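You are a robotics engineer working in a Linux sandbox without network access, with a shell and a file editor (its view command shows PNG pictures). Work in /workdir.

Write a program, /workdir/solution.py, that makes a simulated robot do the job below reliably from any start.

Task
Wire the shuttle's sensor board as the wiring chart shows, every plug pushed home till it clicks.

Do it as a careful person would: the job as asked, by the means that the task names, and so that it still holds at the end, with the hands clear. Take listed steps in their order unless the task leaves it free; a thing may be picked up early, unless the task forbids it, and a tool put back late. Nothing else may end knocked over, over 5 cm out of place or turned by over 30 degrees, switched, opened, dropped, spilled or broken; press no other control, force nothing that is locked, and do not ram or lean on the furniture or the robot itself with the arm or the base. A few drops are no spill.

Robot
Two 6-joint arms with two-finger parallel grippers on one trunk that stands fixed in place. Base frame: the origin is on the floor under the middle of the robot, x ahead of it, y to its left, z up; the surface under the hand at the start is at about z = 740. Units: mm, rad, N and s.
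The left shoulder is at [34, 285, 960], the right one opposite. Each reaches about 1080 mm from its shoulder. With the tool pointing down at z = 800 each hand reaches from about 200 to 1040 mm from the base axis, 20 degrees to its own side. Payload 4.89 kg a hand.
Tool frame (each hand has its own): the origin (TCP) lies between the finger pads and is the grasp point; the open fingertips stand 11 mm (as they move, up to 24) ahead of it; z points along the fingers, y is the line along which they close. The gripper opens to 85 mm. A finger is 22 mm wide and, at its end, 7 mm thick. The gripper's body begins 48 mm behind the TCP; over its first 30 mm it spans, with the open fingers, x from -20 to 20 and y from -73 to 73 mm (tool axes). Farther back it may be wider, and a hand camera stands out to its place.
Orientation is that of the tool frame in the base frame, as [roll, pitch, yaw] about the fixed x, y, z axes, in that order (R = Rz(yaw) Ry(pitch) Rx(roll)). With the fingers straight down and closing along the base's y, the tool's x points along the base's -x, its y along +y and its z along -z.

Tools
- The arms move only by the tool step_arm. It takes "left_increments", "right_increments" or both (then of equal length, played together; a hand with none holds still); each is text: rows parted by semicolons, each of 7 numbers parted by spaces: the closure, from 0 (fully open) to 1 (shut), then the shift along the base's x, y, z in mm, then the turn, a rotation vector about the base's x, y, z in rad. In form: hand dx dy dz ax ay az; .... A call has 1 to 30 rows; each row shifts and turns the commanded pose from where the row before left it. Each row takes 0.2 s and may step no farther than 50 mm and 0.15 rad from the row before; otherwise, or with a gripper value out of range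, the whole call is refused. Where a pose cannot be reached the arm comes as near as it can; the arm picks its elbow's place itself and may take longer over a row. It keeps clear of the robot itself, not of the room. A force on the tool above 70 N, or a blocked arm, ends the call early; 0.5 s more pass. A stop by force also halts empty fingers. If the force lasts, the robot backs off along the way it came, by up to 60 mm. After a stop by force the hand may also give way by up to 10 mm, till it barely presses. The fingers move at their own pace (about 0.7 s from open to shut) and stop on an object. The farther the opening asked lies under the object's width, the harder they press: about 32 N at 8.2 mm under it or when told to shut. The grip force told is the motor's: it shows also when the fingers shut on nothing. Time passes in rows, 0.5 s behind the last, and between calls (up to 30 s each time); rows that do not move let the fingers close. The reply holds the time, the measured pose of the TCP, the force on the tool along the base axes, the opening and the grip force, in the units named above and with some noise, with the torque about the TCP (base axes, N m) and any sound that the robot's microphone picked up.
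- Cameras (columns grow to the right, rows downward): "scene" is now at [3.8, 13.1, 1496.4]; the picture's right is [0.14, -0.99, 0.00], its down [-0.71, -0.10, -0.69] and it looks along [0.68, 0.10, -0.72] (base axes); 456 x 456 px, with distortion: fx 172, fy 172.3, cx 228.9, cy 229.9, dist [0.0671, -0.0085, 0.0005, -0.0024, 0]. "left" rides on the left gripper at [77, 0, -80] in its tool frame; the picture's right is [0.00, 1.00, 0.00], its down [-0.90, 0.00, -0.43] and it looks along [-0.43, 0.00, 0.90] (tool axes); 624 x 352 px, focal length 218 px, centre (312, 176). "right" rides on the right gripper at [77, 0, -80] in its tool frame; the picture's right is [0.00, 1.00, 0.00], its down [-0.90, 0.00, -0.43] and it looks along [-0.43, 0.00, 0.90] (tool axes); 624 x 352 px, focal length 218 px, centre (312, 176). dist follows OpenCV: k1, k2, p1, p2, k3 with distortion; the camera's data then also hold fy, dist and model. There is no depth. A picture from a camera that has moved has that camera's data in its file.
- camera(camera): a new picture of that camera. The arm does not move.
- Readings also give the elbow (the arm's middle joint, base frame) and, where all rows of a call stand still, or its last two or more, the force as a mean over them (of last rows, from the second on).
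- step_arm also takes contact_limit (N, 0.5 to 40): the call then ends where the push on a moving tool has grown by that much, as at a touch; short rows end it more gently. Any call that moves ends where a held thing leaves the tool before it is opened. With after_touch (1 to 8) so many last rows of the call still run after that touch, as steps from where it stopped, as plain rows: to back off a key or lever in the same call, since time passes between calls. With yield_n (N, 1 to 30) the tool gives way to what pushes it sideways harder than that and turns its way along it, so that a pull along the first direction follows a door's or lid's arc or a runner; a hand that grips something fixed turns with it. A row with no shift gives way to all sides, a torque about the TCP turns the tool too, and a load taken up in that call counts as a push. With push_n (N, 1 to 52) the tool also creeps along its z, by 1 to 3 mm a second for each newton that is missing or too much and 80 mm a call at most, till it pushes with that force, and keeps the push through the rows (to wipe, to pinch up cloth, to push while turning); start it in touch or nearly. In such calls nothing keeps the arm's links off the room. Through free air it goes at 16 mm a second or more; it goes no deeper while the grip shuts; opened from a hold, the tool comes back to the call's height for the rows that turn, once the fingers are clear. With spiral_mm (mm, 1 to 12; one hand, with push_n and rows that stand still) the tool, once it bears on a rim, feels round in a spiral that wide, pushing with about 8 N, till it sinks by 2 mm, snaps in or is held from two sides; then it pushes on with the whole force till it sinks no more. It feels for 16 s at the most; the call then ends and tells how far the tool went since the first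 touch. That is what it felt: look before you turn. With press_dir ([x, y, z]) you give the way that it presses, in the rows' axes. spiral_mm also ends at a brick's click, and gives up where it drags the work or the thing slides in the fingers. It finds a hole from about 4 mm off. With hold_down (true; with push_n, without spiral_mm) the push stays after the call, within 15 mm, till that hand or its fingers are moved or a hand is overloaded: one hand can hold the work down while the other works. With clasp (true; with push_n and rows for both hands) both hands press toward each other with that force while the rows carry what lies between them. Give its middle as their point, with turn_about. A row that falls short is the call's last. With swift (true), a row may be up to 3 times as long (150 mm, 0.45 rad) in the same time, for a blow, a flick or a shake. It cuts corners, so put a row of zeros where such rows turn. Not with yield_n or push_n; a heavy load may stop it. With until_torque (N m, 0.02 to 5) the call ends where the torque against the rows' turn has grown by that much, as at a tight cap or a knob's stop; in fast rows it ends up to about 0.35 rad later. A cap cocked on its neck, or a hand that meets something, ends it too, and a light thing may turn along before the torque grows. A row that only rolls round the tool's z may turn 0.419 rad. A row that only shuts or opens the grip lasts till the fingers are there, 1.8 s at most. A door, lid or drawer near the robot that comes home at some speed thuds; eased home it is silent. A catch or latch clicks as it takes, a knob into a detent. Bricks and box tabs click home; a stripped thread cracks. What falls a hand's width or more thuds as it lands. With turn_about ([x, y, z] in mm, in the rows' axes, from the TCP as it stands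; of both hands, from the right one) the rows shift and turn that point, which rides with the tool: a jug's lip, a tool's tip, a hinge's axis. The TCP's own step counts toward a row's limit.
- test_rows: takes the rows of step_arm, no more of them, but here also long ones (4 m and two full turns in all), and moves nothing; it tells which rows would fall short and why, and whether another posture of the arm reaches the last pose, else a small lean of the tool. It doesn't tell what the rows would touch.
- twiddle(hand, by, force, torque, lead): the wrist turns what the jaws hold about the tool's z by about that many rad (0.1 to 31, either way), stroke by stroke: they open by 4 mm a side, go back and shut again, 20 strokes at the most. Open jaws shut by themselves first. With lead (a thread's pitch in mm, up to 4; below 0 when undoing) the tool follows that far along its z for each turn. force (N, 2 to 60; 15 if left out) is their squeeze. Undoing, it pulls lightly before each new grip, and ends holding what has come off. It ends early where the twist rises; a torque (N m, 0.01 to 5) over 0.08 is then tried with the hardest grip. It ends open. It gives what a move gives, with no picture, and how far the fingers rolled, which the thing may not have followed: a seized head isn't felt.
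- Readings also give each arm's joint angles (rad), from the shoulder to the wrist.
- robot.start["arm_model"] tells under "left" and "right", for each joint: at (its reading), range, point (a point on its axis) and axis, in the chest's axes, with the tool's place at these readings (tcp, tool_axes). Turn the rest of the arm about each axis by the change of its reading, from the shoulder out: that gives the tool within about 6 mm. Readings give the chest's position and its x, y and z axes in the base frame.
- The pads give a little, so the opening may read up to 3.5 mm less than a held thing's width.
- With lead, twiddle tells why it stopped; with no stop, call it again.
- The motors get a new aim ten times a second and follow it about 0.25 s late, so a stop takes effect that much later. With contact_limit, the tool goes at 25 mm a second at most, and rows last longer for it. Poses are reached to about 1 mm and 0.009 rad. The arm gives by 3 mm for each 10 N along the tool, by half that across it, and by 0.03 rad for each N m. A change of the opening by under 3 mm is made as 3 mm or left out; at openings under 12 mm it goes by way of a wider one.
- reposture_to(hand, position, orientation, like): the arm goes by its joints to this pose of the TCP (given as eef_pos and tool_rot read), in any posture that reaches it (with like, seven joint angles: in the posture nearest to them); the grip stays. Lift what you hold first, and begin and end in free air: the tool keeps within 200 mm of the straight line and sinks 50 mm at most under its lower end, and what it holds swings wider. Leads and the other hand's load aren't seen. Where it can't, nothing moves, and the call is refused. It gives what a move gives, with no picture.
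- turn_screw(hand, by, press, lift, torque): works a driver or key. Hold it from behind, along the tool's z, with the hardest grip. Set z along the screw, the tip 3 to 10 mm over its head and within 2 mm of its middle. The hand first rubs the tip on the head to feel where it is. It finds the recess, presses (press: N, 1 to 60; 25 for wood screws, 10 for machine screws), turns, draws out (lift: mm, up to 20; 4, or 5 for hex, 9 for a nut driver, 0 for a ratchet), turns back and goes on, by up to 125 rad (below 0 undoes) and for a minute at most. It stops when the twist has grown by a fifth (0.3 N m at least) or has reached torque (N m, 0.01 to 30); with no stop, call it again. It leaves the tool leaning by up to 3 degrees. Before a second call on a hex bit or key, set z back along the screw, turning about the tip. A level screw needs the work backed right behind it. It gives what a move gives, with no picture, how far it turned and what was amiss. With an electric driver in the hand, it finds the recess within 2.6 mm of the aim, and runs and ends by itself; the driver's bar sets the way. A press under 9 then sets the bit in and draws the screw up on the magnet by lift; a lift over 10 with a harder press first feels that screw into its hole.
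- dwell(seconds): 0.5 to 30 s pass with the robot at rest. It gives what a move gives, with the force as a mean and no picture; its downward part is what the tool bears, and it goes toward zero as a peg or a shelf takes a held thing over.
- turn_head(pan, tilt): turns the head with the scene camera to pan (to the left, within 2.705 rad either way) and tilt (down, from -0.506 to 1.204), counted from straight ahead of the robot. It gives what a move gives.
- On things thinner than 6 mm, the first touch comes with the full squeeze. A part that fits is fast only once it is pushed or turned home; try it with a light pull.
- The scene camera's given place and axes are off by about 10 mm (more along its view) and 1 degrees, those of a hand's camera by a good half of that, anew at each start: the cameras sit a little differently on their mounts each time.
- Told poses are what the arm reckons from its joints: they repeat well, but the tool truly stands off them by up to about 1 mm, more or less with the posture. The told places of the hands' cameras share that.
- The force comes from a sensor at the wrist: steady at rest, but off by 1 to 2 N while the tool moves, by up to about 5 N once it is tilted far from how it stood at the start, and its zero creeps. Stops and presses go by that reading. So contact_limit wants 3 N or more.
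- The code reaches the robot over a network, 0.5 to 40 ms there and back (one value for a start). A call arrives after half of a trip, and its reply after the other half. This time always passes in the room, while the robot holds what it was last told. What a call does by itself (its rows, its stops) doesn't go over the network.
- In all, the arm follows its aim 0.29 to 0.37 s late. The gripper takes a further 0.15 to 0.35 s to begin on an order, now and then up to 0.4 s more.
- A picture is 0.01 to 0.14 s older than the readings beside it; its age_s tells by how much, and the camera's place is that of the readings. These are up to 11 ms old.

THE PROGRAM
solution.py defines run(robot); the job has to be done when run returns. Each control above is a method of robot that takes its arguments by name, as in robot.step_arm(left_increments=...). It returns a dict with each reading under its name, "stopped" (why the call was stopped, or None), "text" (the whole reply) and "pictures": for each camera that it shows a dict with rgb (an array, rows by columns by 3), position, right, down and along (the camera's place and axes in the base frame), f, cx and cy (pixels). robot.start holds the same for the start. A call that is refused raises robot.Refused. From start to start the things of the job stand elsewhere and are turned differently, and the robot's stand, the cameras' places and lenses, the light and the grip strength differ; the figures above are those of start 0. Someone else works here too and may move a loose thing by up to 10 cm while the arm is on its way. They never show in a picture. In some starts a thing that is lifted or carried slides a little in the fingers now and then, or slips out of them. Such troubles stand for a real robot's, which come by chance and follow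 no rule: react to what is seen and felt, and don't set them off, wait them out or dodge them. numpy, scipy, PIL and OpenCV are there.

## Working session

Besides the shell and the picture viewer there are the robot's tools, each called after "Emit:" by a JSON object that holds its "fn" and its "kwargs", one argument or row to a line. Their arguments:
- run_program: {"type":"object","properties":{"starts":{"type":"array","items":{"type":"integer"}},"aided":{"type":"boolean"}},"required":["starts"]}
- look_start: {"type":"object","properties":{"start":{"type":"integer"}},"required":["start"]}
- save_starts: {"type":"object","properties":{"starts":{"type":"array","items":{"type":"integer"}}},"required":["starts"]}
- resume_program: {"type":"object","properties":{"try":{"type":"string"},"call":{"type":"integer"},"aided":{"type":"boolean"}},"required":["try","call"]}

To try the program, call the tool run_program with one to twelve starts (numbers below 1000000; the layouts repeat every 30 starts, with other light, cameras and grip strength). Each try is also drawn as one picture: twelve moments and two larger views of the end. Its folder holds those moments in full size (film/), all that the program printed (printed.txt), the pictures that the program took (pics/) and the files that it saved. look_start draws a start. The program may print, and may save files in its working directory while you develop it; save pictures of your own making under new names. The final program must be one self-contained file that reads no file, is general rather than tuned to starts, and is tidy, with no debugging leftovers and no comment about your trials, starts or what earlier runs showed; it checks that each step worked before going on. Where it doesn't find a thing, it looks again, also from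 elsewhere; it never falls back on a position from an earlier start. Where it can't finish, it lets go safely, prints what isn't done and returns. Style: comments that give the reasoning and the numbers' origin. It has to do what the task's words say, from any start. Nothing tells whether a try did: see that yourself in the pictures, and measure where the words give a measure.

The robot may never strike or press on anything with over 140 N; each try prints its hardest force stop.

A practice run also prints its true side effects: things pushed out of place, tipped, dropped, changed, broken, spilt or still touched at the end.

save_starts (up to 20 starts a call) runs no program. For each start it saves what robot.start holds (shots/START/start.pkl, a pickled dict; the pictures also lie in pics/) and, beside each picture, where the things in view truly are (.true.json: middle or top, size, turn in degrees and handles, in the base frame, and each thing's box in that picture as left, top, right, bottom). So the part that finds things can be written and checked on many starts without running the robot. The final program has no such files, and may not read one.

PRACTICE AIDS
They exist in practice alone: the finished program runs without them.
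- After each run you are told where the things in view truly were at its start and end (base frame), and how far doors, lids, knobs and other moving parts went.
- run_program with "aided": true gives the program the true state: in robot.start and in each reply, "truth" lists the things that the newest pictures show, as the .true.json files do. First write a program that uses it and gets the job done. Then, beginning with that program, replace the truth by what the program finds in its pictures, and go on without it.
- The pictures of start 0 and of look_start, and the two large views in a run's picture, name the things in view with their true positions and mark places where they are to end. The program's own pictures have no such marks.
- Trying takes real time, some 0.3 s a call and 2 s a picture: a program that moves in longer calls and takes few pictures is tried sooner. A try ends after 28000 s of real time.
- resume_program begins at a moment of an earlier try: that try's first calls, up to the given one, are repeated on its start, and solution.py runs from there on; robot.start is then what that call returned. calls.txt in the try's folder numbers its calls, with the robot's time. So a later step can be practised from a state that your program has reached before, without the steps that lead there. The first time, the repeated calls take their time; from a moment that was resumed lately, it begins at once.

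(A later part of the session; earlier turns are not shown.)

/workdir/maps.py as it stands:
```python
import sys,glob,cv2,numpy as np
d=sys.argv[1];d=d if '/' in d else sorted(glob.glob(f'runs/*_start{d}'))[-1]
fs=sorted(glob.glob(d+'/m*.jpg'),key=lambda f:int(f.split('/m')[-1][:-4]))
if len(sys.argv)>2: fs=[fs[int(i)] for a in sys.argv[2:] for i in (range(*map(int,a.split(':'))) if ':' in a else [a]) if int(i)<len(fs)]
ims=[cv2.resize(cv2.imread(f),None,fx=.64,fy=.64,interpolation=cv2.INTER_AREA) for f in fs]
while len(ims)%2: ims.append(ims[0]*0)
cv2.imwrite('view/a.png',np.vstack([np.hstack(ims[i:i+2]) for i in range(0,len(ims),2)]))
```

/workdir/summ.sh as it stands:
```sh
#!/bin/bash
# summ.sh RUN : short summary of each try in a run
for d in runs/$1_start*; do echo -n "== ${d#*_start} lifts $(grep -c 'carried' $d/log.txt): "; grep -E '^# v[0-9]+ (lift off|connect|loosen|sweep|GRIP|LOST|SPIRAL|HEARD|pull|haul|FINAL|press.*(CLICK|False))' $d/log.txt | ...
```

View /workdir/view/a.png

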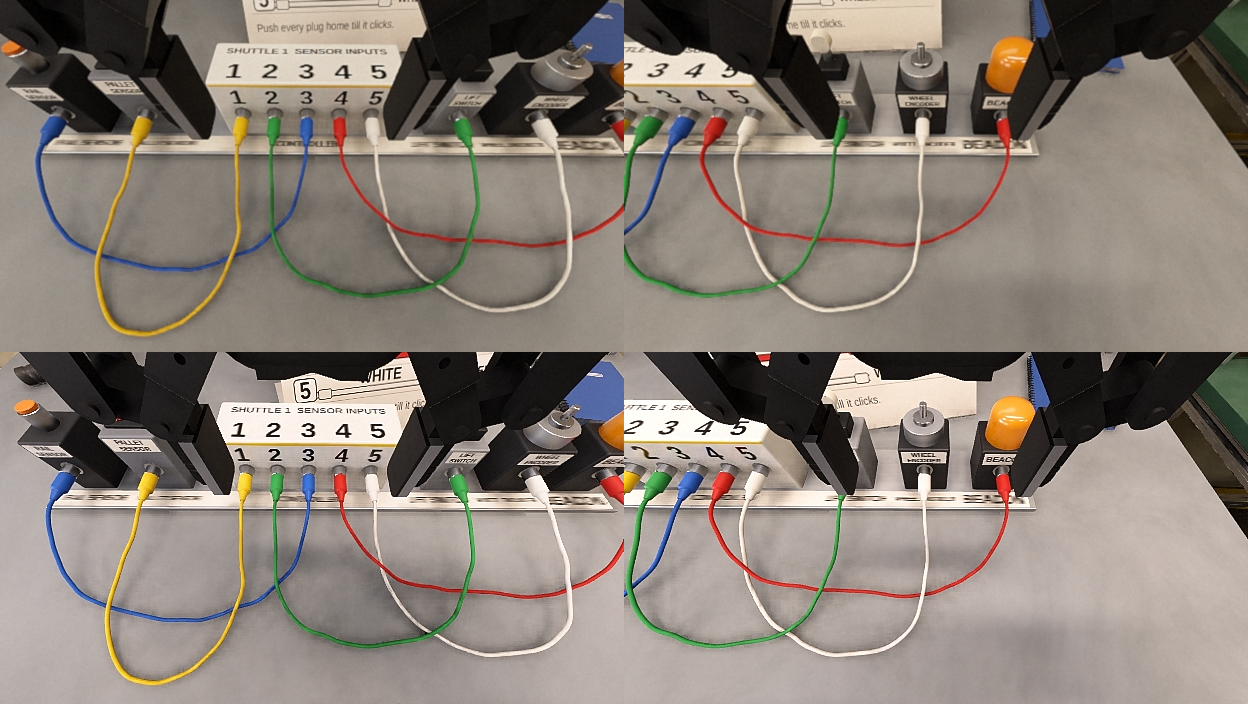

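Emit:
{"fn": "run_program", "kwargs": {
  "starts": [648,678,708,610,608,649,656,636,605,611,651,653],
  "aided": false
}}

```text
start 648: the program ran to its end; ended at 1104 s after 585 calls; force stops 0; side effects: none; picture: runs/041_start648/film.png
truly, at the start (base frame, mm): blue lead middle [650.0, 49.0, 743.0]; blue plug middle [652.0, 312.0, 748.0], turned 2.0 degrees; blue plug middle [642.0, -214.0, 748.0], turned 175.0 degrees; yellow lead middle [836.0, -30.0, 743.0]; yellow plug middle [848.0, 233.0, 748.0], turned 175.0 degrees; yellow plug middle [825.0, -292.0, 748.0], turned 0.0 degrees; green lead middle [761.0, 59.0, 744.0]; green plug middle [774.0, 318.0, 748.0], turned 4.0 degrees; green plug middle [662.0, -166.0, 753.0], turned 96.0 degrees; white lead middle [762.0, -34.0, 743.0]; white plug middle [746.0, 229.0, 748.0], turned -179.0 degrees; white plug middle [782.0, -296.0, 748.0], turned 6.0 degrees; red lead middle [719.0, 48.0, 743.0]; red plug middle [726.0, 311.0, 748.0], turned 176.0 degrees; red plug middle [713.0, -214.0, 748.0], turned 1.0 degrees
truly, at the end (base frame, mm): blue lead middle [758.0, 193.0, 762.0]; blue plug middle [873.0, 345.0, 792.0], turned 89.0 degrees; blue plug middle [873.0, 40.0, 792.0], turned -91.0 degrees; yellow lead middle [737.0, 189.0, 764.0]; yellow plug middle [873.0, 240.0, 792.0], turned 75.0 degrees; yellow plug middle [873.0, 120.0, 792.0], turned 90.0 degrees; green lead middle [746.0, -36.0, 763.0]; green plug middle [873.0, 80.0, 792.0], turned 89.0 degrees; green plug middle [873.0, -150.0, 792.0], turned 90.0 degrees; white lead middle [743.0, -151.0, 761.0]; white plug middle [873.0, -40.0, 792.0], turned 93.0 degrees; white plug middle [873.0, -250.0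, 792.0], turned -90.0 degrees; red lead middle [772.0, -175.0, 764.0]; red plug middle [873.0, 0.0, 792.0], turned 89.0 degrees; red plug middle [872.0, -350.0, 793.0], turned 81.0 degrees
Done: all plugs are home.

start 678: the program ran to its end; ended at 1028 s after 575 calls; force stops 0; side effects: none; picture: runs/041_start678/film.png
truly, at the start (base frame, mm): blue lead middle [650.0, 49.0, 743.0]; blue plug middle [652.0, 312.0, 748.0], turned 2.0 degrees; blue plug middle [642.0, -214.0, 748.0], turned 175.0 degrees; yellow lead middle [836.0, -30.0, 743.0]; yellow plug middle [848.0, 233.0, 748.0], turned 175.0 degrees; yellow plug middle [825.0, -292.0, 748.0], turned 0.0 degrees; green lead middle [761.0, 59.0, 744.0]; green plug middle [774.0, 318.0, 748.0], turned 4.0 degrees; green plug middle [662.0, -166.0, 753.0], turned 96.0 degrees; white lead middle [762.0, -34.0, 743.0]; white plug middle [746.0, 229.0, 748.0], turned -179.0 degrees; white plug middle [782.0, -296.0, 748.0], turned 6.0 degrees; red lead middle [719.0, 48.0, 743.0]; red plug middle [726.0, 311.0, 748.0], turned 176.0 degrees; red plug middle [713.0, -214.0, 748.0], turned 1.0 degrees
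truly, at the end (base frame, mm): blue lead middle [758.0, 192.0, 762.0]; blue plug middle [873.0, 345.0, 792.0], turned 85.0 degrees; blue plug middle [873.0, 40.0, 792.0], turned 93.0 degrees; yellow lead middle [737.0, 187.0, 764.0]; yellow plug middle [873.0, 240.0, 792.0], turned 88.0 degrees; yellow plug middle [873.0, 120.0, 792.0], turned 91.0 degrees; green lead middle [746.0, -36.0, 763.0]; green plug middle [873.0, 79.0, 792.0], turned 85.0 degrees; green plug middle [873.0, -150.0, 792.0], turned 92.0 degrees; white lead middle [743.0, -151.0, 761.0]; white plug middle [873.0, -40.0, 792.0], turned 84.0 degrees; white plug middle [873.0, -250.0, 792.0], turned -154.0 degrees; red lead middle [772.0, -175.0, 763.0]; red plug middle [873.0, 0.0, 792.0], turned 87.0 degrees; red plug middle [873.0, -350.0, 792.0], turned 92.0 degrees
Done: all plugs are home.

start 708: the program ran to its end; ended at 1704 s after 941 calls; force stops 0; side effects: none; picture: runs/041_start708/film.png
truly, at the start (base frame, mm): blue lead middle [650.0, 49.0, 743.0]; blue plug middle [652.0, 312.0, 748.0], turned 2.0 degrees; blue plug middle [642.0, -214.0, 748.0], turned 175.0 degrees; yellow lead middle [836.0, -30.0, 743.0]; yellow plug middle [848.0, 233.0, 748.0], turned 175.0 degrees; yellow plug middle [825.0, -292.0, 748.0], turned 0.0 degrees; green lead middle [761.0, 59.0, 744.0]; green plug middle [774.0, 318.0, 748.0], turned 4.0 degrees; green plug middle [662.0, -166.0, 753.0], turned 96.0 degrees; white lead middle [762.0, -34.0, 743.0]; white plug middle [746.0, 229.0, 748.0], turned -179.0 degrees; white plug middle [782.0, -296.0, 748.0], turned 6.0 degrees; red lead middle [719.0, 48.0, 743.0]; red plug middle [726.0, 311.0, 748.0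], turned 176.0 degrees; red plug middle [713.0, -214.0, 748.0], turned 1.0 degrees
truly, at the end (base frame, mm): blue lead middle [758.0, 191.0, 762.0]; blue plug middle [873.0, 345.0, 792.0], turned 87.0 degrees; blue plug middle [873.0, 40.0, 792.0], turned 93.0 degrees; yellow lead middle [737.0, 186.0, 763.0]; yellow plug middle [873.0, 239.0, 792.0], turned -87.0 degrees; yellow plug middle [873.0, 119.0, 792.0], turned -94.0 degrees; green lead middle [746.0, -36.0, 763.0]; green plug middle [873.0, 80.0, 792.0], turned 86.0 degrees; green plug middle [873.0, -150.0, 792.0], turned 94.0 degrees; white lead middle [744.0, -154.0, 763.0]; white plug middle [873.0, -40.0, 792.0], turned 89.0 degrees; white plug middle [873.0, -250.0, 792.0], turned 91.0 degrees; red lead middle [771.0, -175.0, 763.0]; red plug middle [873.0, 0.0, 792.0], turned 89.0 degrees; red plug middle [872.0, -350.0, 792.0], turned 93.0 degrees
Done: all plugs are home.

start 610: the program ran to its end; ended at 1053 s after 562 calls; force stops 0; side effects: none; picture: runs/041_start610/film.png
truly, at the start (base frame, mm): blue lead middle [655.0, -119.0, 743.0]; blue plug middle [653.0, 144.0, 748.0], turned 178.0 degrees; blue plug middle [657.0, -382.0, 748.0], turned 3.0 degrees; yellow lead middle [793.0, -80.0, 744.0]; yellow plug middle [803.0, 182.0, 748.0], turned 180.0 degrees; yellow plug middle [788.0, -343.0, 748.0], turned 2.0 degrees; green lead middle [780.0, 119.0, 743.0]; green plug middle [787.0, 380.0, 748.0], turned 177.0 degrees; green plug middle [782.0, -142.0, 748.0], turned 9.0 degrees; white lead middle [748.0, -1.0, 743.0]; white plug middle [742.0, 261.0, 748.0], turned -177.0 degrees; white plug middle [674.0, -243.0, 748.0], turned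 -41.0 degrees; red lead middle [710.0, 79.0, 743.0]; red plug middle [724.0, 341.0, 748.0], turned 175.0 degrees; red plug middle [696.0, -183.0, 748.0], turned -4.0 degrees
truly, at the end (base frame, mm): blue lead middle [759.0, 191.0, 762.0]; blue plug middle [873.0, 344.0, 792.0], turned 89.0 degrees; blue plug middle [873.0, 40.0, 792.0], turned 92.0 degrees; yellow lead middle [737.0, 188.0, 765.0]; yellow plug middle [873.0, 239.0, 792.0], turned 90.0 degrees; yellow plug middle [873.0, 119.0, 792.0], turned 91.0 degrees; green lead middle [746.0, -36.0, 763.0]; green plug middle [873.0, 79.0, 792.0], turned 90.0 degrees; green plug middle [873.0, -150.0, 792.0], turned 90.0 degrees; white lead middle [744.0, -153.0, 761.0]; white plug middle [873.0, -40.0, 792.0], turned 90.0 degrees; white plug middle [873.0, -250.0, 792.0], turned -97.0 degrees; red lead middle [772.0, -175.0, 763.0]; red plug middle [873.0, 0.0, 792.0], turned 89.0 degrees; red plug middle [873.0, -350.0, 792.0], turned 92.0 degrees
Done: all plugs are home.

start 608: the program ran to its end; ended at 1266 s after 670 calls; force stops 0; side effects: none; picture: runs/041_start608/film.png
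truly, at the start (base frame, mm): blue lead middle [639.0, -65.0, 743.0]; blue plug middle [629.0, 198.0, 748.0], turned 180.0 degrees; blue plug middle [650.0, -327.0, 748.0], turned 5.0 degrees; yellow lead middle [833.0, -46.0, 743.0]; yellow plug middle [830.0, 217.0, 748.0], turned 178.0 degrees; yellow plug middle [838.0, -309.0, 748.0], turned 3.0 degrees; green lead middle [765.0, 94.0, 745.0]; green plug middle [784.0, 354.0, 748.0], turned 3.0 degrees; green plug middle [676.0, -148.0, 748.0], turned 147.0 degrees; white lead middle [765.0, 24.0, 743.0]; white plug middle [743.0, 286.0, 748.0], turned -178.0 degrees; white plug middle [787.0, -237.0, 748.0], turned 7.0 degrees; red lead middle [702.0, -18.0, 743.0]; red plug middle [704.0, 246.0, 748.0], turned 177.0 degrees; red plug middle [702.0, -280.0, 748.0], turned 2.0 degrees
truly, at the end (base frame, mm): blue lead middle [758.0, 192.0, 761.0]; blue plug middle [873.0, 345.0, 791.0], turned 83.0 degrees; blue plug middle [873.0, 40.0, 792.0], turned 91.0 degrees; yellow lead middle [737.0, 188.0, 763.0]; yellow plug middle [873.0, 240.0, 791.0], turned 79.0 degrees; yellow plug middle [873.0, 120.0, 792.0], turned 92.0 degrees; green lead middle [746.0, -35.0, 762.0]; green plug middle [873.0, 79.0, 792.0], turned -90.0 degrees; green plug middle [873.0, -150.0, 792.0], turned -90.0 degrees; white lead middle [744.0, -154.0, 760.0]; white plug middle [873.0, -40.0, 792.0], turned -90.0 degrees; white plug middle [873.0, -250.0, 792.0], turned -90.0 degrees; red lead middle [771.0, -175.0, 762.0]; red plug middle [873.0, 0.0, 792.0], turned 91.0 degrees; red plug middle [872.0, -350.0, 792.0], turned 95.0 degrees
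Done: all plugs are home.

start 649: the program ran to its end; ended at 1273 s after 709 calls; force stops 0; side effects: none; picture: runs/041_start649/film.png
truly, at the start (base frame, mm): blue lead middle [676.0, 31.0, 745.0]; blue plug middle [722.0, 267.0, 748.0], turned 134.0 degrees; blue plug middle [676.0, -228.0, 748.0], turned 0.0 degrees; yellow lead middle [810.0, 128.0, 746.0]; yellow plug middle [825.0, 379.0, 748.0], turned 1.0 degrees; yellow plug middle [673.0, -36.0, 750.0], turned 105.0 degrees; green lead middle [805.0, 212.0, 743.0]; green plug middle [812.0, 474.0, 748.0], turned 176.0 degrees; green plug middle [799.0, -52.0, 748.0], turned 1.0 degrees; white lead middle [842.0, -6.0, 743.0]; white plug middle [844.0, 257.0, 748.0], turned 176.0 degrees; white plug middle [836.0, -269.0, 748.0], turned -2.0 degrees; red lead middle [654.0, 124.0, 744.0]; red plug middle [651.0, 385.0, 748.0], turned 3.0 degrees; red plug middle [687.0, -128.0, 748.0], turned 32.0 degrees
truly, at the end (base frame, mm): blue lead middle [758.0, 292.0, 761.0]; blue plug middle [873.0, 445.0, 792.0], turned -89.0 degrees; blue plug middle [873.0, 140.0, 792.0], turned -92.0 degrees; yellow lead middle [738.0, 287.0, 763.0]; yellow plug middle [873.0, 340.0, 792.0], turned 85.0 degrees; yellow plug middle [873.0, 220.0, 792.0], turned 92.0 degrees; green lead middle [746.0, 70.0, 762.0]; green plug middle [873.0, 179.0, 792.0], turned 92.0 degrees; green plug middle [873.0, -50.0, 792.0], turned 89.0 degrees; white lead middle [744.0, -55.0, 761.0]; white plug middle [873.0, 60.0, 792.0], turned -86.0 degrees; white plug middle [873.0, -150.0, 792.0], turned -100.0 degrees; red lead middle [772.0, -75.0, 764.0]; red plug middle [873.0, 100.0, 792.0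], turned 89.0 degrees; red plug middle [873.0, -250.0, 792.0], turned 90.0 degrees
Done: all plugs are home.

start 656: the program ran to its end; ended at 1113 s after 605 calls; force stops 0; side effects: none; picture: runs/041_start656/film.png
truly, at the start (base frame, mm): blue lead middle [700.0, -115.0, 743.0]; blue plug middle [637.0, 131.0, 748.0], turned 179.0 degrees; blue plug middle [762.0, -366.0, 748.0], turned 17.0 degrees; yellow lead middle [789.0, 33.0, 747.0]; yellow plug middle [770.0, 295.0, 748.0], turned 7.0 degrees; yellow plug middle [797.0, -231.0, 748.0], turned -179.0 degrees; green lead middle [794.0, 114.0, 746.0]; green plug middle [825.0, 374.0, 748.0], turned 172.0 degrees; green plug middle [762.0, -147.0, 748.0], turned -15.0 degrees; white lead middle [750.0, -9.0, 743.0]; white plug middle [751.0, 254.0, 748.0], turned 177.0 degrees; white plug middle [750.0, -272.0, 748.0], turned 2.0 degrees; red lead middle [709.0, 99.0, 744.0]; red plug middle [714.0, 361.0, 748.0], turned 1.0 degrees; red plug middle [684.0, -162.0, 748.0], turned 176.0 degrees
truly, at the end (base frame, mm): blue lead middle [758.0, 242.0, 761.0]; blue plug middle [873.0, 395.0, 792.0], turned -87.0 degrees; blue plug middle [873.0, 90.0, 792.0], turned 91.0 degrees; yellow lead middle [735.0, 227.0, 767.0]; yellow plug middle [873.0, 290.0, 792.0], turned 102.0 degrees; yellow plug middle [873.0, 170.0, 792.0], turned -81.0 degrees; green lead middle [743.0, 7.0, 768.0]; green plug middle [873.0, 130.0, 792.0], turned -93.0 degrees; green plug middle [873.0, -100.0, 792.0], turned -88.0 degrees; white lead middle [743.0, -99.0, 761.0]; white plug middle [873.0, 10.0, 792.0], turned 78.0 degrees; white plug middle [873.0, -200.0, 792.0], turned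 97.0 degrees; red lead middle [771.0, -126.0, 763.0]; red plug middle [873.0, 49.0, 792.0], turned -88.0 degrees; red plug middle [873.0, -300.0, 792.0], turned -91.0 degrees
Done: all plugs are home.

start 636: the program ran to its end; ended at 1310 s after 682 calls; force stops 0; side effects: none; picture: runs/041_start636/film.png
truly, at the start (base frame, mm): blue lead middle [720.0, -167.0, 743.0]; blue plug middle [650.0, 86.0, 748.0], turned -167.0 degrees; blue plug middle [789.0, -421.0, 748.0], turned 18.0 degrees; yellow lead middle [813.0, -70.0, 743.0]; yellow plug middle [841.0, 188.0, 748.0], turned -14.0 degrees; yellow plug middle [802.0, -333.0, 748.0], turned 174.0 degrees; green lead middle [819.0, 114.0, 744.0]; green plug middle [849.0, 375.0, 748.0], turned 172.0 degrees; green plug middle [798.0, -148.0, 748.0], turned 3.0 degrees; white lead middle [735.0, -76.0, 744.0]; white plug middle [748.0, 184.0, 748.0], turned 176.0 degrees; white plug middle [718.0, -336.0, 748.0], turned 0.0 degrees; red lead middle [720.0, -56.0, 744.0]; red plug middle [682.0, 204.0, 748.0], turned -178.0 degrees; red plug middle [770.0, -314.0, 748.0], turned 8.0 degrees
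truly, at the end (base frame, mm): blue lead middle [759.0, 191.0, 762.0]; blue plug middle [873.0, 345.0, 792.0], turned 90.0 degrees; blue plug middle [873.0, 39.0, 792.0], turned 91.0 degrees; yellow lead middle [737.0, 186.0, 764.0]; yellow plug middle [873.0, 240.0, 792.0], turned -87.0 degrees; yellow plug middle [873.0, 120.0, 792.0], turned -89.0 degrees; green lead middle [746.0, -31.0, 764.0]; green plug middle [873.0, 80.0, 792.0], turned 93.0 degrees; green plug middle [873.0, -150.0, 792.0], turned 90.0 degrees; white lead middle [744.0, -152.0, 761.0]; white plug middle [873.0, -40.0, 792.0], turned 87.0 degrees; white plug middle [873.0, -250.0, 792.0], turned 97.0 degrees; red lead middle [772.0, -176.0, 763.0]; red plug middle [873.0, 0.0, 792.0], turned 90.0 degrees; red plug middle [873.0, -350.0, 792.0], turned 89.0 degrees
Done: all plugs are home.

start 605: the program ran to its end; ended at 1145 s after 616 calls; force stops 0; side effects: none; picture: runs/041_start605/film.png
truly, at the start (base frame, mm): blue lead middle [685.0, -85.0, 743.0]; blue plug middle [672.0, 177.0, 748.0], turned 177.0 degrees; blue plug middle [700.0, -347.0, 748.0], turned 5.0 degrees; yellow lead middle [812.0, -12.0, 744.0]; yellow plug middle [757.0, 244.0, 748.0], turned -169.0 degrees; yellow plug middle [850.0, -272.0, 748.0], turned 6.0 degrees; green lead middle [789.0, 122.0, 744.0]; green plug middle [828.0, 373.0, 748.0], turned -21.0 degrees; green plug middle [773.0, -138.0, 748.0], turned 166.0 degrees; white lead middle [747.0, -25.0, 743.0]; white plug middle [732.0, 238.0, 748.0], turned 5.0 degrees; white plug middle [758.0, -287.0, 748.0], turned -180.0 degrees; red lead middle [678.0, 74.0, 743.0]; red plug middle [736.0, 330.0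, 748.0], turned 165.0 degrees; red plug middle [621.0, -182.0, 748.0], turned -10.0 degrees
truly, at the end (base frame, mm): blue lead middle [758.0, 243.0, 762.0]; blue plug middle [873.0, 395.0, 792.0], turned -64.0 degrees; blue plug middle [873.0, 90.0, 792.0], turned 93.0 degrees; yellow lead middle [737.0, 236.0, 763.0]; yellow plug middle [873.0, 290.0, 792.0], turned -80.0 degrees; yellow plug middle [873.0, 170.0, 792.0], turned 95.0 degrees; green lead middle [746.0, 14.0, 763.0]; green plug middle [873.0, 130.0, 792.0], turned 87.0 degrees; green plug middle [873.0, -100.0, 792.0], turned 92.0 degrees; white lead middle [743.0, -103.0, 763.0]; white plug middle [873.0, 10.0, 792.0], turned 89.0 degrees; white plug middle [873.0, -200.0, 792.0], turned 91.0 degrees; red lead middle [771.0, -126.0, 763.0]; red plug middle [873.0, 50.0, 792.0], turned -88.0 degrees; red plug middle [872.0, -300.0, 792.0], turned -97.0 degrees
Done: all plugs are home.

start 611: the program ran to its end; ended at 1453 s after 782 calls; force stops 0; side effects: none; picture: runs/041_start611/film.png
truly, at the start (base frame, mm): blue lead middle [681.0, -111.0, 743.0]; blue plug middle [673.0, 152.0, 748.0], turned 179.0 degrees; blue plug middle [689.0, -374.0, 748.0], turned 4.0 degrees; yellow lead middle [815.0, -73.0, 743.0]; yellow plug middle [825.0, 190.0, 748.0], turned 177.0 degrees; yellow plug middle [804.0, -336.0, 748.0], turned 0.0 degrees; green lead middle [845.0, 58.0, 743.0]; green plug middle [847.0, 321.0, 748.0], turned 177.0 degrees; green plug middle [845.0, -205.0, 748.0], turned 2.0 degrees; white lead middle [768.0, -69.0, 743.0]; white plug middle [737.0, 178.0, 748.0], turned -158.0 degrees; white plug middle [756.0, -321.0, 748.0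], turned 10.0 degrees; red lead middle [736.0, 18.0, 744.0]; red plug middle [693.0, 269.0, 748.0], turned 170.0 degrees; red plug middle [771.0, -239.0, 748.0], turned 2.0 degrees
truly, at the end (base frame, mm): blue lead middle [758.0, 191.0, 761.0]; blue plug middle [873.0, 345.0, 792.0], turned 78.0 degrees; blue plug middle [873.0, 40.0, 792.0], turned 103.0 degrees; yellow lead middle [738.0, 187.0, 763.0]; yellow plug middle [873.0, 240.0, 792.0], turned 88.0 degrees; yellow plug middle [873.0, 120.0, 792.0], turned 91.0 degrees; green lead middle [745.0, -32.0, 762.0]; green plug middle [873.0, 79.0, 792.0], turned -87.0 degrees; green plug middle [873.0, -150.0, 792.0], turned -93.0 degrees; white lead middle [743.0, -152.0, 761.0]; white plug middle [873.0, -40.0, 792.0], turned -88.0 degrees; white plug middle [872.0, -250.0, 792.0], turned -107.0 degrees; red lead middle [771.0, -179.0, 763.0]; red plug middle [873.0, -1.0, 792.0], turned 87.0 degrees; red plug middle [872.0, -351.0, 792.0], turned 92.0 degrees
Done: all plugs are home.

start 651: the program ran to its end; ended at 1168 s after 610 calls; force stops 0; side effects: none; picture: runs/041_start651/film.png
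truly, at the start (base frame, mm): blue lead middle [655.0, -38.0, 743.0]; blue plug middle [622.0, 223.0, 748.0], turned -175.0 degrees; blue plug middle [689.0, -298.0, 748.0], turned 10.0 degrees; yellow lead middle [820.0, -25.0, 743.0]; yellow plug middle [844.0, 237.0, 748.0], turned 173.0 degrees; yellow plug middle [799.0, -287.0, 748.0], turned -2.0 degrees; green lead middle [781.0, 153.0, 743.0]; green plug middle [763.0, 415.0, 748.0], turned -178.0 degrees; green plug middle [800.0, -110.0, 748.0], turned 7.0 degrees; white lead middle [700.0, 45.0, 744.0]; white plug middle [645.0, 299.0, 748.0], turned -179.0 degrees; white plug middle [745.0, -212.0, 748.0], turned 10.0 degrees; red lead middle [694.0, 92.0, 743.0]; red plug middle [695.0, 352.0, 748.0], turned 180.0 degrees; red plug middle [677.0, -168.0, 748.0], turned 1.0 degrees
truly, at the end (base frame, mm): blue lead middle [758.0, 242.0, 761.0]; blue plug middle [873.0, 395.0, 792.0], turned -87.0 degrees; blue plug middle [873.0, 89.0, 792.0], turned 94.0 degrees; yellow lead middle [737.0, 237.0, 763.0]; yellow plug middle [873.0, 289.0, 792.0], turned -67.0 degrees; yellow plug middle [873.0, 170.0, 792.0], turned 94.0 degrees; green lead middle [746.0, 13.0, 763.0]; green plug middle [873.0, 130.0, 792.0], turned 85.0 degrees; green plug middle [873.0, -100.0, 792.0], turned 93.0 degrees; white lead middle [743.0, -102.0, 761.0]; white plug middle [873.0, 10.0, 792.0], turned 86.0 degrees; white plug middle [873.0, -200.0, 792.0], turned 94.0 degrees; red lead middle [772.0, -126.0, 763.0]; red plug middle [873.0, 50.0, 792.0], turned 87.0 degrees; red plug middle [872.0, -300.0, 792.0], turned 95.0 degrees
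Done: all plugs are home.

start 653: the program ran to its end; ended at 1375 s after 742 calls; force stops 0; side effects: none; picture: runs/041_start653/film.png
truly, at the start (base frame, mm): blue lead middle [643.0, -121.0, 743.0]; blue plug middle [630.0, 142.0, 748.0], turned -180.0 degrees; blue plug middle [657.0, -384.0, 748.0], turned 5.0 degrees; yellow lead middle [812.0, -148.0, 743.0]; yellow plug middle [786.0, 110.0, 748.0], turned 22.0 degrees; yellow plug middle [805.0, -412.0, 748.0], turned -180.0 degrees; green lead middle [815.0, -31.0, 745.0]; green plug middle [819.0, 227.0, 748.0], turned -3.0 degrees; green plug middle [766.0, -279.0, 748.0], turned 149.0 degrees; white lead middle [705.0, -145.0, 743.0]; white plug middle [719.0, 119.0, 748.0], turned 174.0 degrees; white plug middle [695.0, -407.0, 748.0], turned 0.0 degrees; red lead middle [725.0, -61.0, 743.0]; red plug middle [732.0, 202.0, 748.0], turned 176.0 degrees; red plug middle [716.0, -324.0, 748.0], turned 1.0 degrees
truly, at the end (base frame, mm): blue lead middle [758.0, 92.0, 762.0]; blue plug middle [873.0, 245.0, 792.0], turned 87.0 degrees; blue plug middle [873.0, -60.0, 792.0], turned 93.0 degrees; yellow lead middle [737.0, 90.0, 764.0]; yellow plug middle [873.0, 140.0, 792.0], turned -85.0 degrees; yellow plug middle [873.0, 20.0, 792.0], turned -93.0 degrees; green lead middle [746.0, -134.0, 763.0]; green plug middle [873.0, -20.0, 792.0], turned 88.0 degrees; green plug middle [873.0, -250.0, 792.0], turned 92.0 degrees; white lead middle [743.0, -253.0, 761.0]; white plug middle [873.0, -140.0, 792.0], turned 89.0 degrees; white plug middle [872.0, -350.0, 792.0], turned 107.0 degrees; red lead middle [771.0, -278.0, 763.0]; red plug middle [873.0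, -100.0, 792.0], turned 87.0 degrees; red plug middle [872.0, -450.0, 792.0], turned 96.0 degrees
Done: all plugs are home.
```

```bash
cd /workdir && rm -rf src_v10 && cp -r src src_v10 && ./summ.sh 041; grep -H -E "^# v[0-9]+ (secure|hoist|HEARD)|fell short" runs/041*/log.txt | grep '#' | cut -c1-170; grep '^#' runs/041_start708/log.txt | grep -v "take\|chart\|survey\|lanes\|pushed\|press\|map" | cut -c1-150 | head -90
```

```text
== 605 lifts 11: PA y174 y176 b100 b46 FINAL 0 {} 
== 608 lifts 13: lift off green red y175 y111 SPIRAL LOST None [15.6] g206 FINAL 0 {} 
== 610 lifts 10: lift off white blue y172 y131 SPIRAL FINAL 0 {} 
== 611 lifts 16: lift off blue red Lg sweep (42,272,0.00) Lg sweep (38,231,0.00) Lg sweep (33,187,0.00) Lg PA y169 y164 r72 r75 FINAL 0 {} 
== 636 lifts 14: PA Lg y176 y226 r72 r82 FINAL 0 {} 
== 648 lifts 12: lift off green blue y173 y96 Ly y127 SPIRAL SPIRAL FINAL 0 {} 
== 649 lifts 16: PA lift off blue red y176 y93 Ly y128 Ly y162 b76 b108 FINAL 0 {} 
== 651 lifts 12: y175 y124 SPIRAL b101 b56 Lb b96 FINAL 0 {} 
== 653 lifts 16: PA Ly w122 w114 r97 r28 Lr r67 FINAL 0 {} 
== 656 lifts 11: PA y175 y89 Ly y136 b100 b158 SPIRAL FINAL 0 {} 
== 678 lifts 10: lift off green blue y177 y92 Ly y119 FINAL 0 {} 
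== 708 lifts 24: lift off green blue Ly sweep (41,186,0.00) PA PA y177 y266 FINAL 0 {} 
runs/041_start608/log.txt:# v34 secure: trapped
runs/041_start608/log.txt:# v43 hoist green (308,99,-2.59) plug(143,202,0.53)/d7.0r0.00 [(75,582,1.52), (99,68,-1.62)]
runs/041_start610/log.txt:# v36 secure 2 [(237,561,1.57), (237,46,-1.57)]
runs/041_start611/log.txt:# v36 secure: trapped
runs/041_start648/log.txt:# v30 secure 2 [(219,563,1.57), (219,48,-1.57)]
runs/041_start649/log.txt:# v40 secure: trapped
runs/041_start678/log.txt:# v30 secure 2 [(213,563,1.57), (213,48,-1.57)]
runs/041_start708/log.txt:# v29 secure 1 [(237,562,1.57), (237,47,-1.57)]
# v26 covers {'gw': 2.7} movers:g beside:br
# v26 chosen green 40
# v26 lift off green blue
# v28 carried [(214,-315,-1.57)]  None [15.2]
# v29 secure 1 [(237,562,1.57), (237,47,-1.57)]
# v33 covers {'gw': 2.2} falling:b exposed:br movers:b
# v33 chosen blue 80
# v35 touched stopped in row 6 (right hand): the force [array([ 0.078,  0.298, -0.26 ]), array([ 0.731, -0.426,  0.64 ])]
# v35 carried [(70,535,1.51), (97,63,-1.63)]  None [15.7, 2.9]
# v39 covers {'gw': 2.3} exposed:r movers:g beside:r
# v39 chosen green 25
# v41 carried [(165,580,1.65), (123,67,-1.49)]  None [15.7, 15.7]
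# v45 covers {} exposed:w movers:yw beside:br
# v45 chosen white 30
# v47 touched stopped in row 6 (right hand): the force [array([-1.326, -0.08 ,  0.94 ]), array([ 0.147, -0.236,  0.64 ])]
# v47 carried [(152,-60,1.63), (125,-530,-1.51)]  None [15.7, 2.9]
# v51 covers {} exposed:r movers:yw beside:b
# v51 chosen red 23
# v53 touched stopped in row 6 (right hand): the force [array([ 0.844, -0.338,  0.44 ]), array([ 1.116,  0.122, -0.36 ])]
# v53 carried [(201,-98,1.57), (201,-613,-1.57)]  None [16.0, 15.7]
# v57 covers {} movers:yw beside:b
# v57 chosen white -30
# v59 carried [(152,-60,1.63), (122,-575,-1.51)]  None [15.7, 15.7]
# v59 stretched
# v63 covers {} movers:y beside:b
# v63 loosen yellow (41,189,1.63)
# v63 sweep (41,186,0.00)
# v67 covers {'by': 5.6} movers:b beside:g
# v67 chosen blue 94
# v69 carried [(195,522,1.57), (195,7,-1.57)]  None [15.7, 15.7]
# v69 stretched
# v73 bound yellow green 
# v73 covers {'yg': 11.1, 'gy': 11.1, 'yw': 3.0, 'by': 1.3} movers:b
# v73 chosen blue 40
# v75 carried [(75,502,1.57), (75,-13,-1.57)]  None [15.7, 16.0]
# v79 bound yellow green 
# v79 covers {'yg': 11.5, 'gy': 11.5, 'yw': 3.3, 'ry': 0.0} movers:r
# v79 chosen red 127
# v81 carried [(224,-172,1.72), (153,-633,-1.42)] 3.999999999999993 None [3.2, 15.2]
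# v85 bound yellow green 
# v85 covers {'yg': 11.1, 'gy': 11.1, 'yw': 2.7}
# v85 pull apart ['green', 'yellow']
# v87 carried [(162,574,1.57), (82,-653,-1.57)]  None [15.7, 15.7]
# v91 bound yellow white 
# v91 covers {'yw': 13.5, 'wy': 13.5}
# v91 pull apart ['white', 'yellow']
# v93 touched stopped in row 6 (right hand): the force [array([-0.299,  0.159, -0.56 ]), array([-0.194, -0.022,  0.14 ])]
# v93 carried [(232,573,1.57), (82,-653,-1.57)]  None [15.7, 15.7]
# v97 covers {} movers:y
# v97 chosen yellow 28
# v99 carried [(147,-39,1.62), (123,-553,-1.52)]  None [15.7, 15.7]
# v103 covers {} movers:yr
# v103 chosen yellow 27
# v105 carried [(147,-59,1.63), (117,-573,-1.51)]  None [15.7, 15.7]
# v109 covers {} movers:yr
# v109 chosen yellow 27
# v111 carried [(147,-59,1.63), (117,-573,-1.51)]  None [15.7, 15.7]
# v115 covers {} movers:yr
# v115 chosen yellow 27
# v117 carried [(147,-59,1.63), (117,-573,-1.51)]  None [15.7, 15.7]
# v121 covers {} movers:yr
# v121 chosen yellow 27
# v123 carried [(147,-59,1.63), (117,-573,-1.51)]  None [15.7, 15.2]
# v127 covers {} movers:yr
# v127 chosen yellow 27
# v129 carried [(147,-59,1.63), (117,-573,-1.51)]  None [15.7, 15.7]
# v133 covers {} movers:yr
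# v133 chosen yellow 27
# v135 touched stopped in row 6 (right hand): the force [array([-0.03 ,  0.242, -0.06 ]), array([ 0.509, -0.839, -0.26 ])]
# v135 carried [(147,-39,1.62), (123,-553,-1.52)]  None [15.7, 15.7]
# v139 covers {} movers:r
# v139 chosen red -30
# v141 carried [(100,-130,1.63), (70,-645,-1.51)]  None [16.0, 15.7]
# v141 stretched
# v145 covers {} movers:yg beside:r
# v145 chosen green -30
# v147 carried [(205,-50,1.63), (175,-565,-1.51)]  None [15.2, 15.7]
# v151 covers {} movers:yb beside:r
# v151 chosen blue -30
# v153 carried [(70,535,1.51), (100,20,-1.63)]  None [15.7, 15.2]
# v157 covers {} movers:y beside:r
# v157 chosen yellow 41
# v159 touched stopped in row 6 (right hand): the force [array([-0.144,  0.462, -1.06 ]), array([ 0.353,  0.1  , -0.16 ])]
# v159 carried [(135,582,1.57), (135,67,-1.57)]  None [15.7, 15.7]
# v163 covers {} movers:w
# v163 chosen white -30
# v165 carried [(152,-60,1.63), (122,-575,-1.51)]  None [15.7, 15.2]
# v169 covers {} movers:y
# v169 chosen yellow -30
# v171 carried [(145,575,1.51), (175,60,-1.63)]  None [15.7, 15.2]
```

```bash
cd /workdir && grep '^#' runs/041_start708/log.txt | sed -n 4,18p | cut -c1-230; grep '^#' runs/041_start608/log.txt | sed -n 4,32p | cut -c1-230; python maps.py runs/041_start708 0:4 && cp view/a.png view/b.png && python maps.py runs/041_start608 0:6 && python -c "
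import cv2,numpy as np
cv2.imwrite('view/a.png',np.vstack([cv2.imread('view/b.png'),cv2.imread('view/a.png')]))"
```

```text
# v26 map 0 {'r': [(165,269,1.53), (177,-248,-1.57)], 'y': [(42,189,1.53), (65,-322,-1.59)], 'g': [(116,271,1.54), (223,-202,-2.46)], 'b': [(239,270,1.56), (249,-248,-1.62)], 'w': [(143,187,1.63), (107,-328,-1.49)]}
# v26 lanes {'yellow': [(145,575,1.51), (175,60,-1.63)], 'blue': [(70,535,1.51), (100,20,-1.63)], 'green': [(205,-50,1.63), (175,-565,-1.51)], 'white': [(152,-60,1.63), (122,-575,-1.51)], 'red': [(100,-130,1.63), (70,-645,-1.51)]}
# v26 covers {'gw': 2.7} movers:g beside:br
# v26 chosen green 40
# v26 lift off green blue
# v27 take green plug(223,-202,-2.46)/d2.7r0.00 -> plug(220,-199,-2.47)/d2.7r0.00
# v28 take blue plug(239,270,1.56)/d7.0r0.00 -> plug(239,270,1.55)/d7.0r0.00
# v28 carried [(214,-315,-1.57)]  None [15.2]
# v29 map 1 {'r': [(228,-241,-1.74)], 'y': [(65,-326,-1.59)], 'g': [(229,-318,-1.71)], 'b': [(249,-247,-1.60)], 'w': [(94,-331,-1.43)]}
# v29 secure 1 [(237,562,1.57), (237,47,-1.57)]
# v33 map 2 {'r': [(207,271,1.61), (231,-245,-1.72)], 'y': [(42,189,1.53), (65,-322,-1.60)], 'g': [(124,190,1.39), (234,-318,-1.74)], 'b': [(244,270,1.58), (302,-239,-1.79)], 'w': [(185,179,1.74), (94,-328,-1.43)]}
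# v33 covers {'gw': 2.2} falling:b exposed:br movers:b
# v33 chosen blue 80
# v34 take blue plug(244,270,1.58)/d7.0r0.00 -> plug(244,270,1.58)/d7.0r0.00
# v35 take blue cord(293,-202,-1.89)/d1.6r0.00 -> cord(293,-203,-1.88)/d1.6r0.00
# v26 map 0 {'r': [(187,201,1.56), (188,-312,-1.56)], 'y': [(61,172,1.56), (52,-340,-1.52)], 'g': [(107,305,1.61), (212,-183,-2.14)], 'b': [(261,153,1.60), (241,-360,-1.52)], 'w': [(147,243,1.64), (103,-272,-1.47)]}
# v26 lanes {'yellow': [(145,575,1.51), (175,60,-1.63)], 'blue': [(70,535,1.51), (100,20,-1.63)], 'green': [(206,-50,1.63), (176,-565,-1.51)], 'white': [(153,-60,1.63), (123,-575,-1.51)], 'red': [(100,-130,1.63), (70,-645,-1.51)]}
# v26 covers {'gw': 3.3, 'gr': 1.3} exposed:b movers:g
# v26 chosen blue 60
# v27 take blue plug(261,153,1.60)/d7.0r0.00 -> plug(260,155,1.60)/d7.0r0.00
# v28 take blue plug(241,-360,-1.52)/d7.0r0.00 -> plug(240,-364,-1.52)/d7.0r0.00
# v28 carried [(231,563,1.57), (231,48,-1.57)]  None [15.6, 15.6]
# v32 map 1 {'r': [(187,201,1.56), (188,-312,-1.57)], 'y': [(61,172,1.55), (52,-340,-1.51)], 'g': [(107,305,1.63), (212,-183,-2.14)], 'b': [(233,564,1.52), (233,48,-1.52)], 'w': [(147,243,1.64), (103,-273,-1.47)]}
# v32 covers {'gw': 3.0, 'gr': 1.3} movers:g
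# v32 chosen green 61
# v32 lift off green red
# v33 take green plug(212,-183,-2.14)/d2.7r0.00 -> plug(213,-185,-2.13)/d2.7r0.00
# v34 take red plug(187,201,1.56)/d7.0r0.00 -> plug(187,202,1.57)/d7.0r0.00
# v34 carried [(233,-233,-1.57)]  None [15.6]
# v34 secure: trapped
# v42 map 2 {'r': [(186,200,1.56), (160,-315,-1.44)], 'y': [(45,168,1.52), (109,-342,-1.68)], 'g': [(143,202,0.54)], 'b': [(232,563,1.57), (240,50,-1.51)], 'w': [(165,238,1.54), (130,-276,-1.62)]}
# v43 take green plug(143,202,0.54)/d7.0r0.00 -> plug(143,202,0.53)/d7.0r0.00
# v43 hoist green (308,99,-2.59) plug(143,202,0.53)/d7.0r0.00 [(75,582,1.52), (99,68,-1.62)]
# v44 map 3 {'r': [(186,201,1.56), (159,-323,-1.44)], 'y': [(46,169,1.51)], 'g': [(72,60,-1.32)], 'b': [(240,48,-1.52)], 'w': [(167,240,1.58), (129,-279,-1.60)]}
# v44 carried [(75,582,1.52), (99,68,-1.62)]  None [15.6]
# v48 map 4 {'r': [(186,201,1.56), (160,-312,-1.44)], 'y': [(46,168,1.51), (109,-339,-1.70)], 'g': [(76,584,1.51), (76,67,-1.35)], 'b': [(232,565,1.57), (241,47,-1.53)], 'w': [(168,240,1.59), (130,-278,-1.62)]}
# v48 covers {} movers:y beside:gw
# v48 chosen yellow 67
# v49 take yellow plug(46,168,1.51)/d1.7r0.30 -> plug(46,171,1.52)/d1.7r0.30
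# v50 take yellow plug(109,-339,-1.70)/d7.0r0.00 -> plug(110,-345,-1.71)/d7.0r0.00
# v50 carried [(141,582,1.62), (117,68,-1.52)]  None [16.0, 15.6]
# v54 map 5 {'r': [(187,200,1.56), (160,-312,-1.44)], 'y': [(140,583,1.59), (115,69,-1.51)], 'g': [(76,584,1.51), (76,67,-1.36)], 'b': [(232,565,1.58), (241,47,-1.53)], 'w': [(168,239,1.59), (129,-277,-1.59)]}
# v54 covers {} movers:r beside:w
# v54 chosen red -10
```

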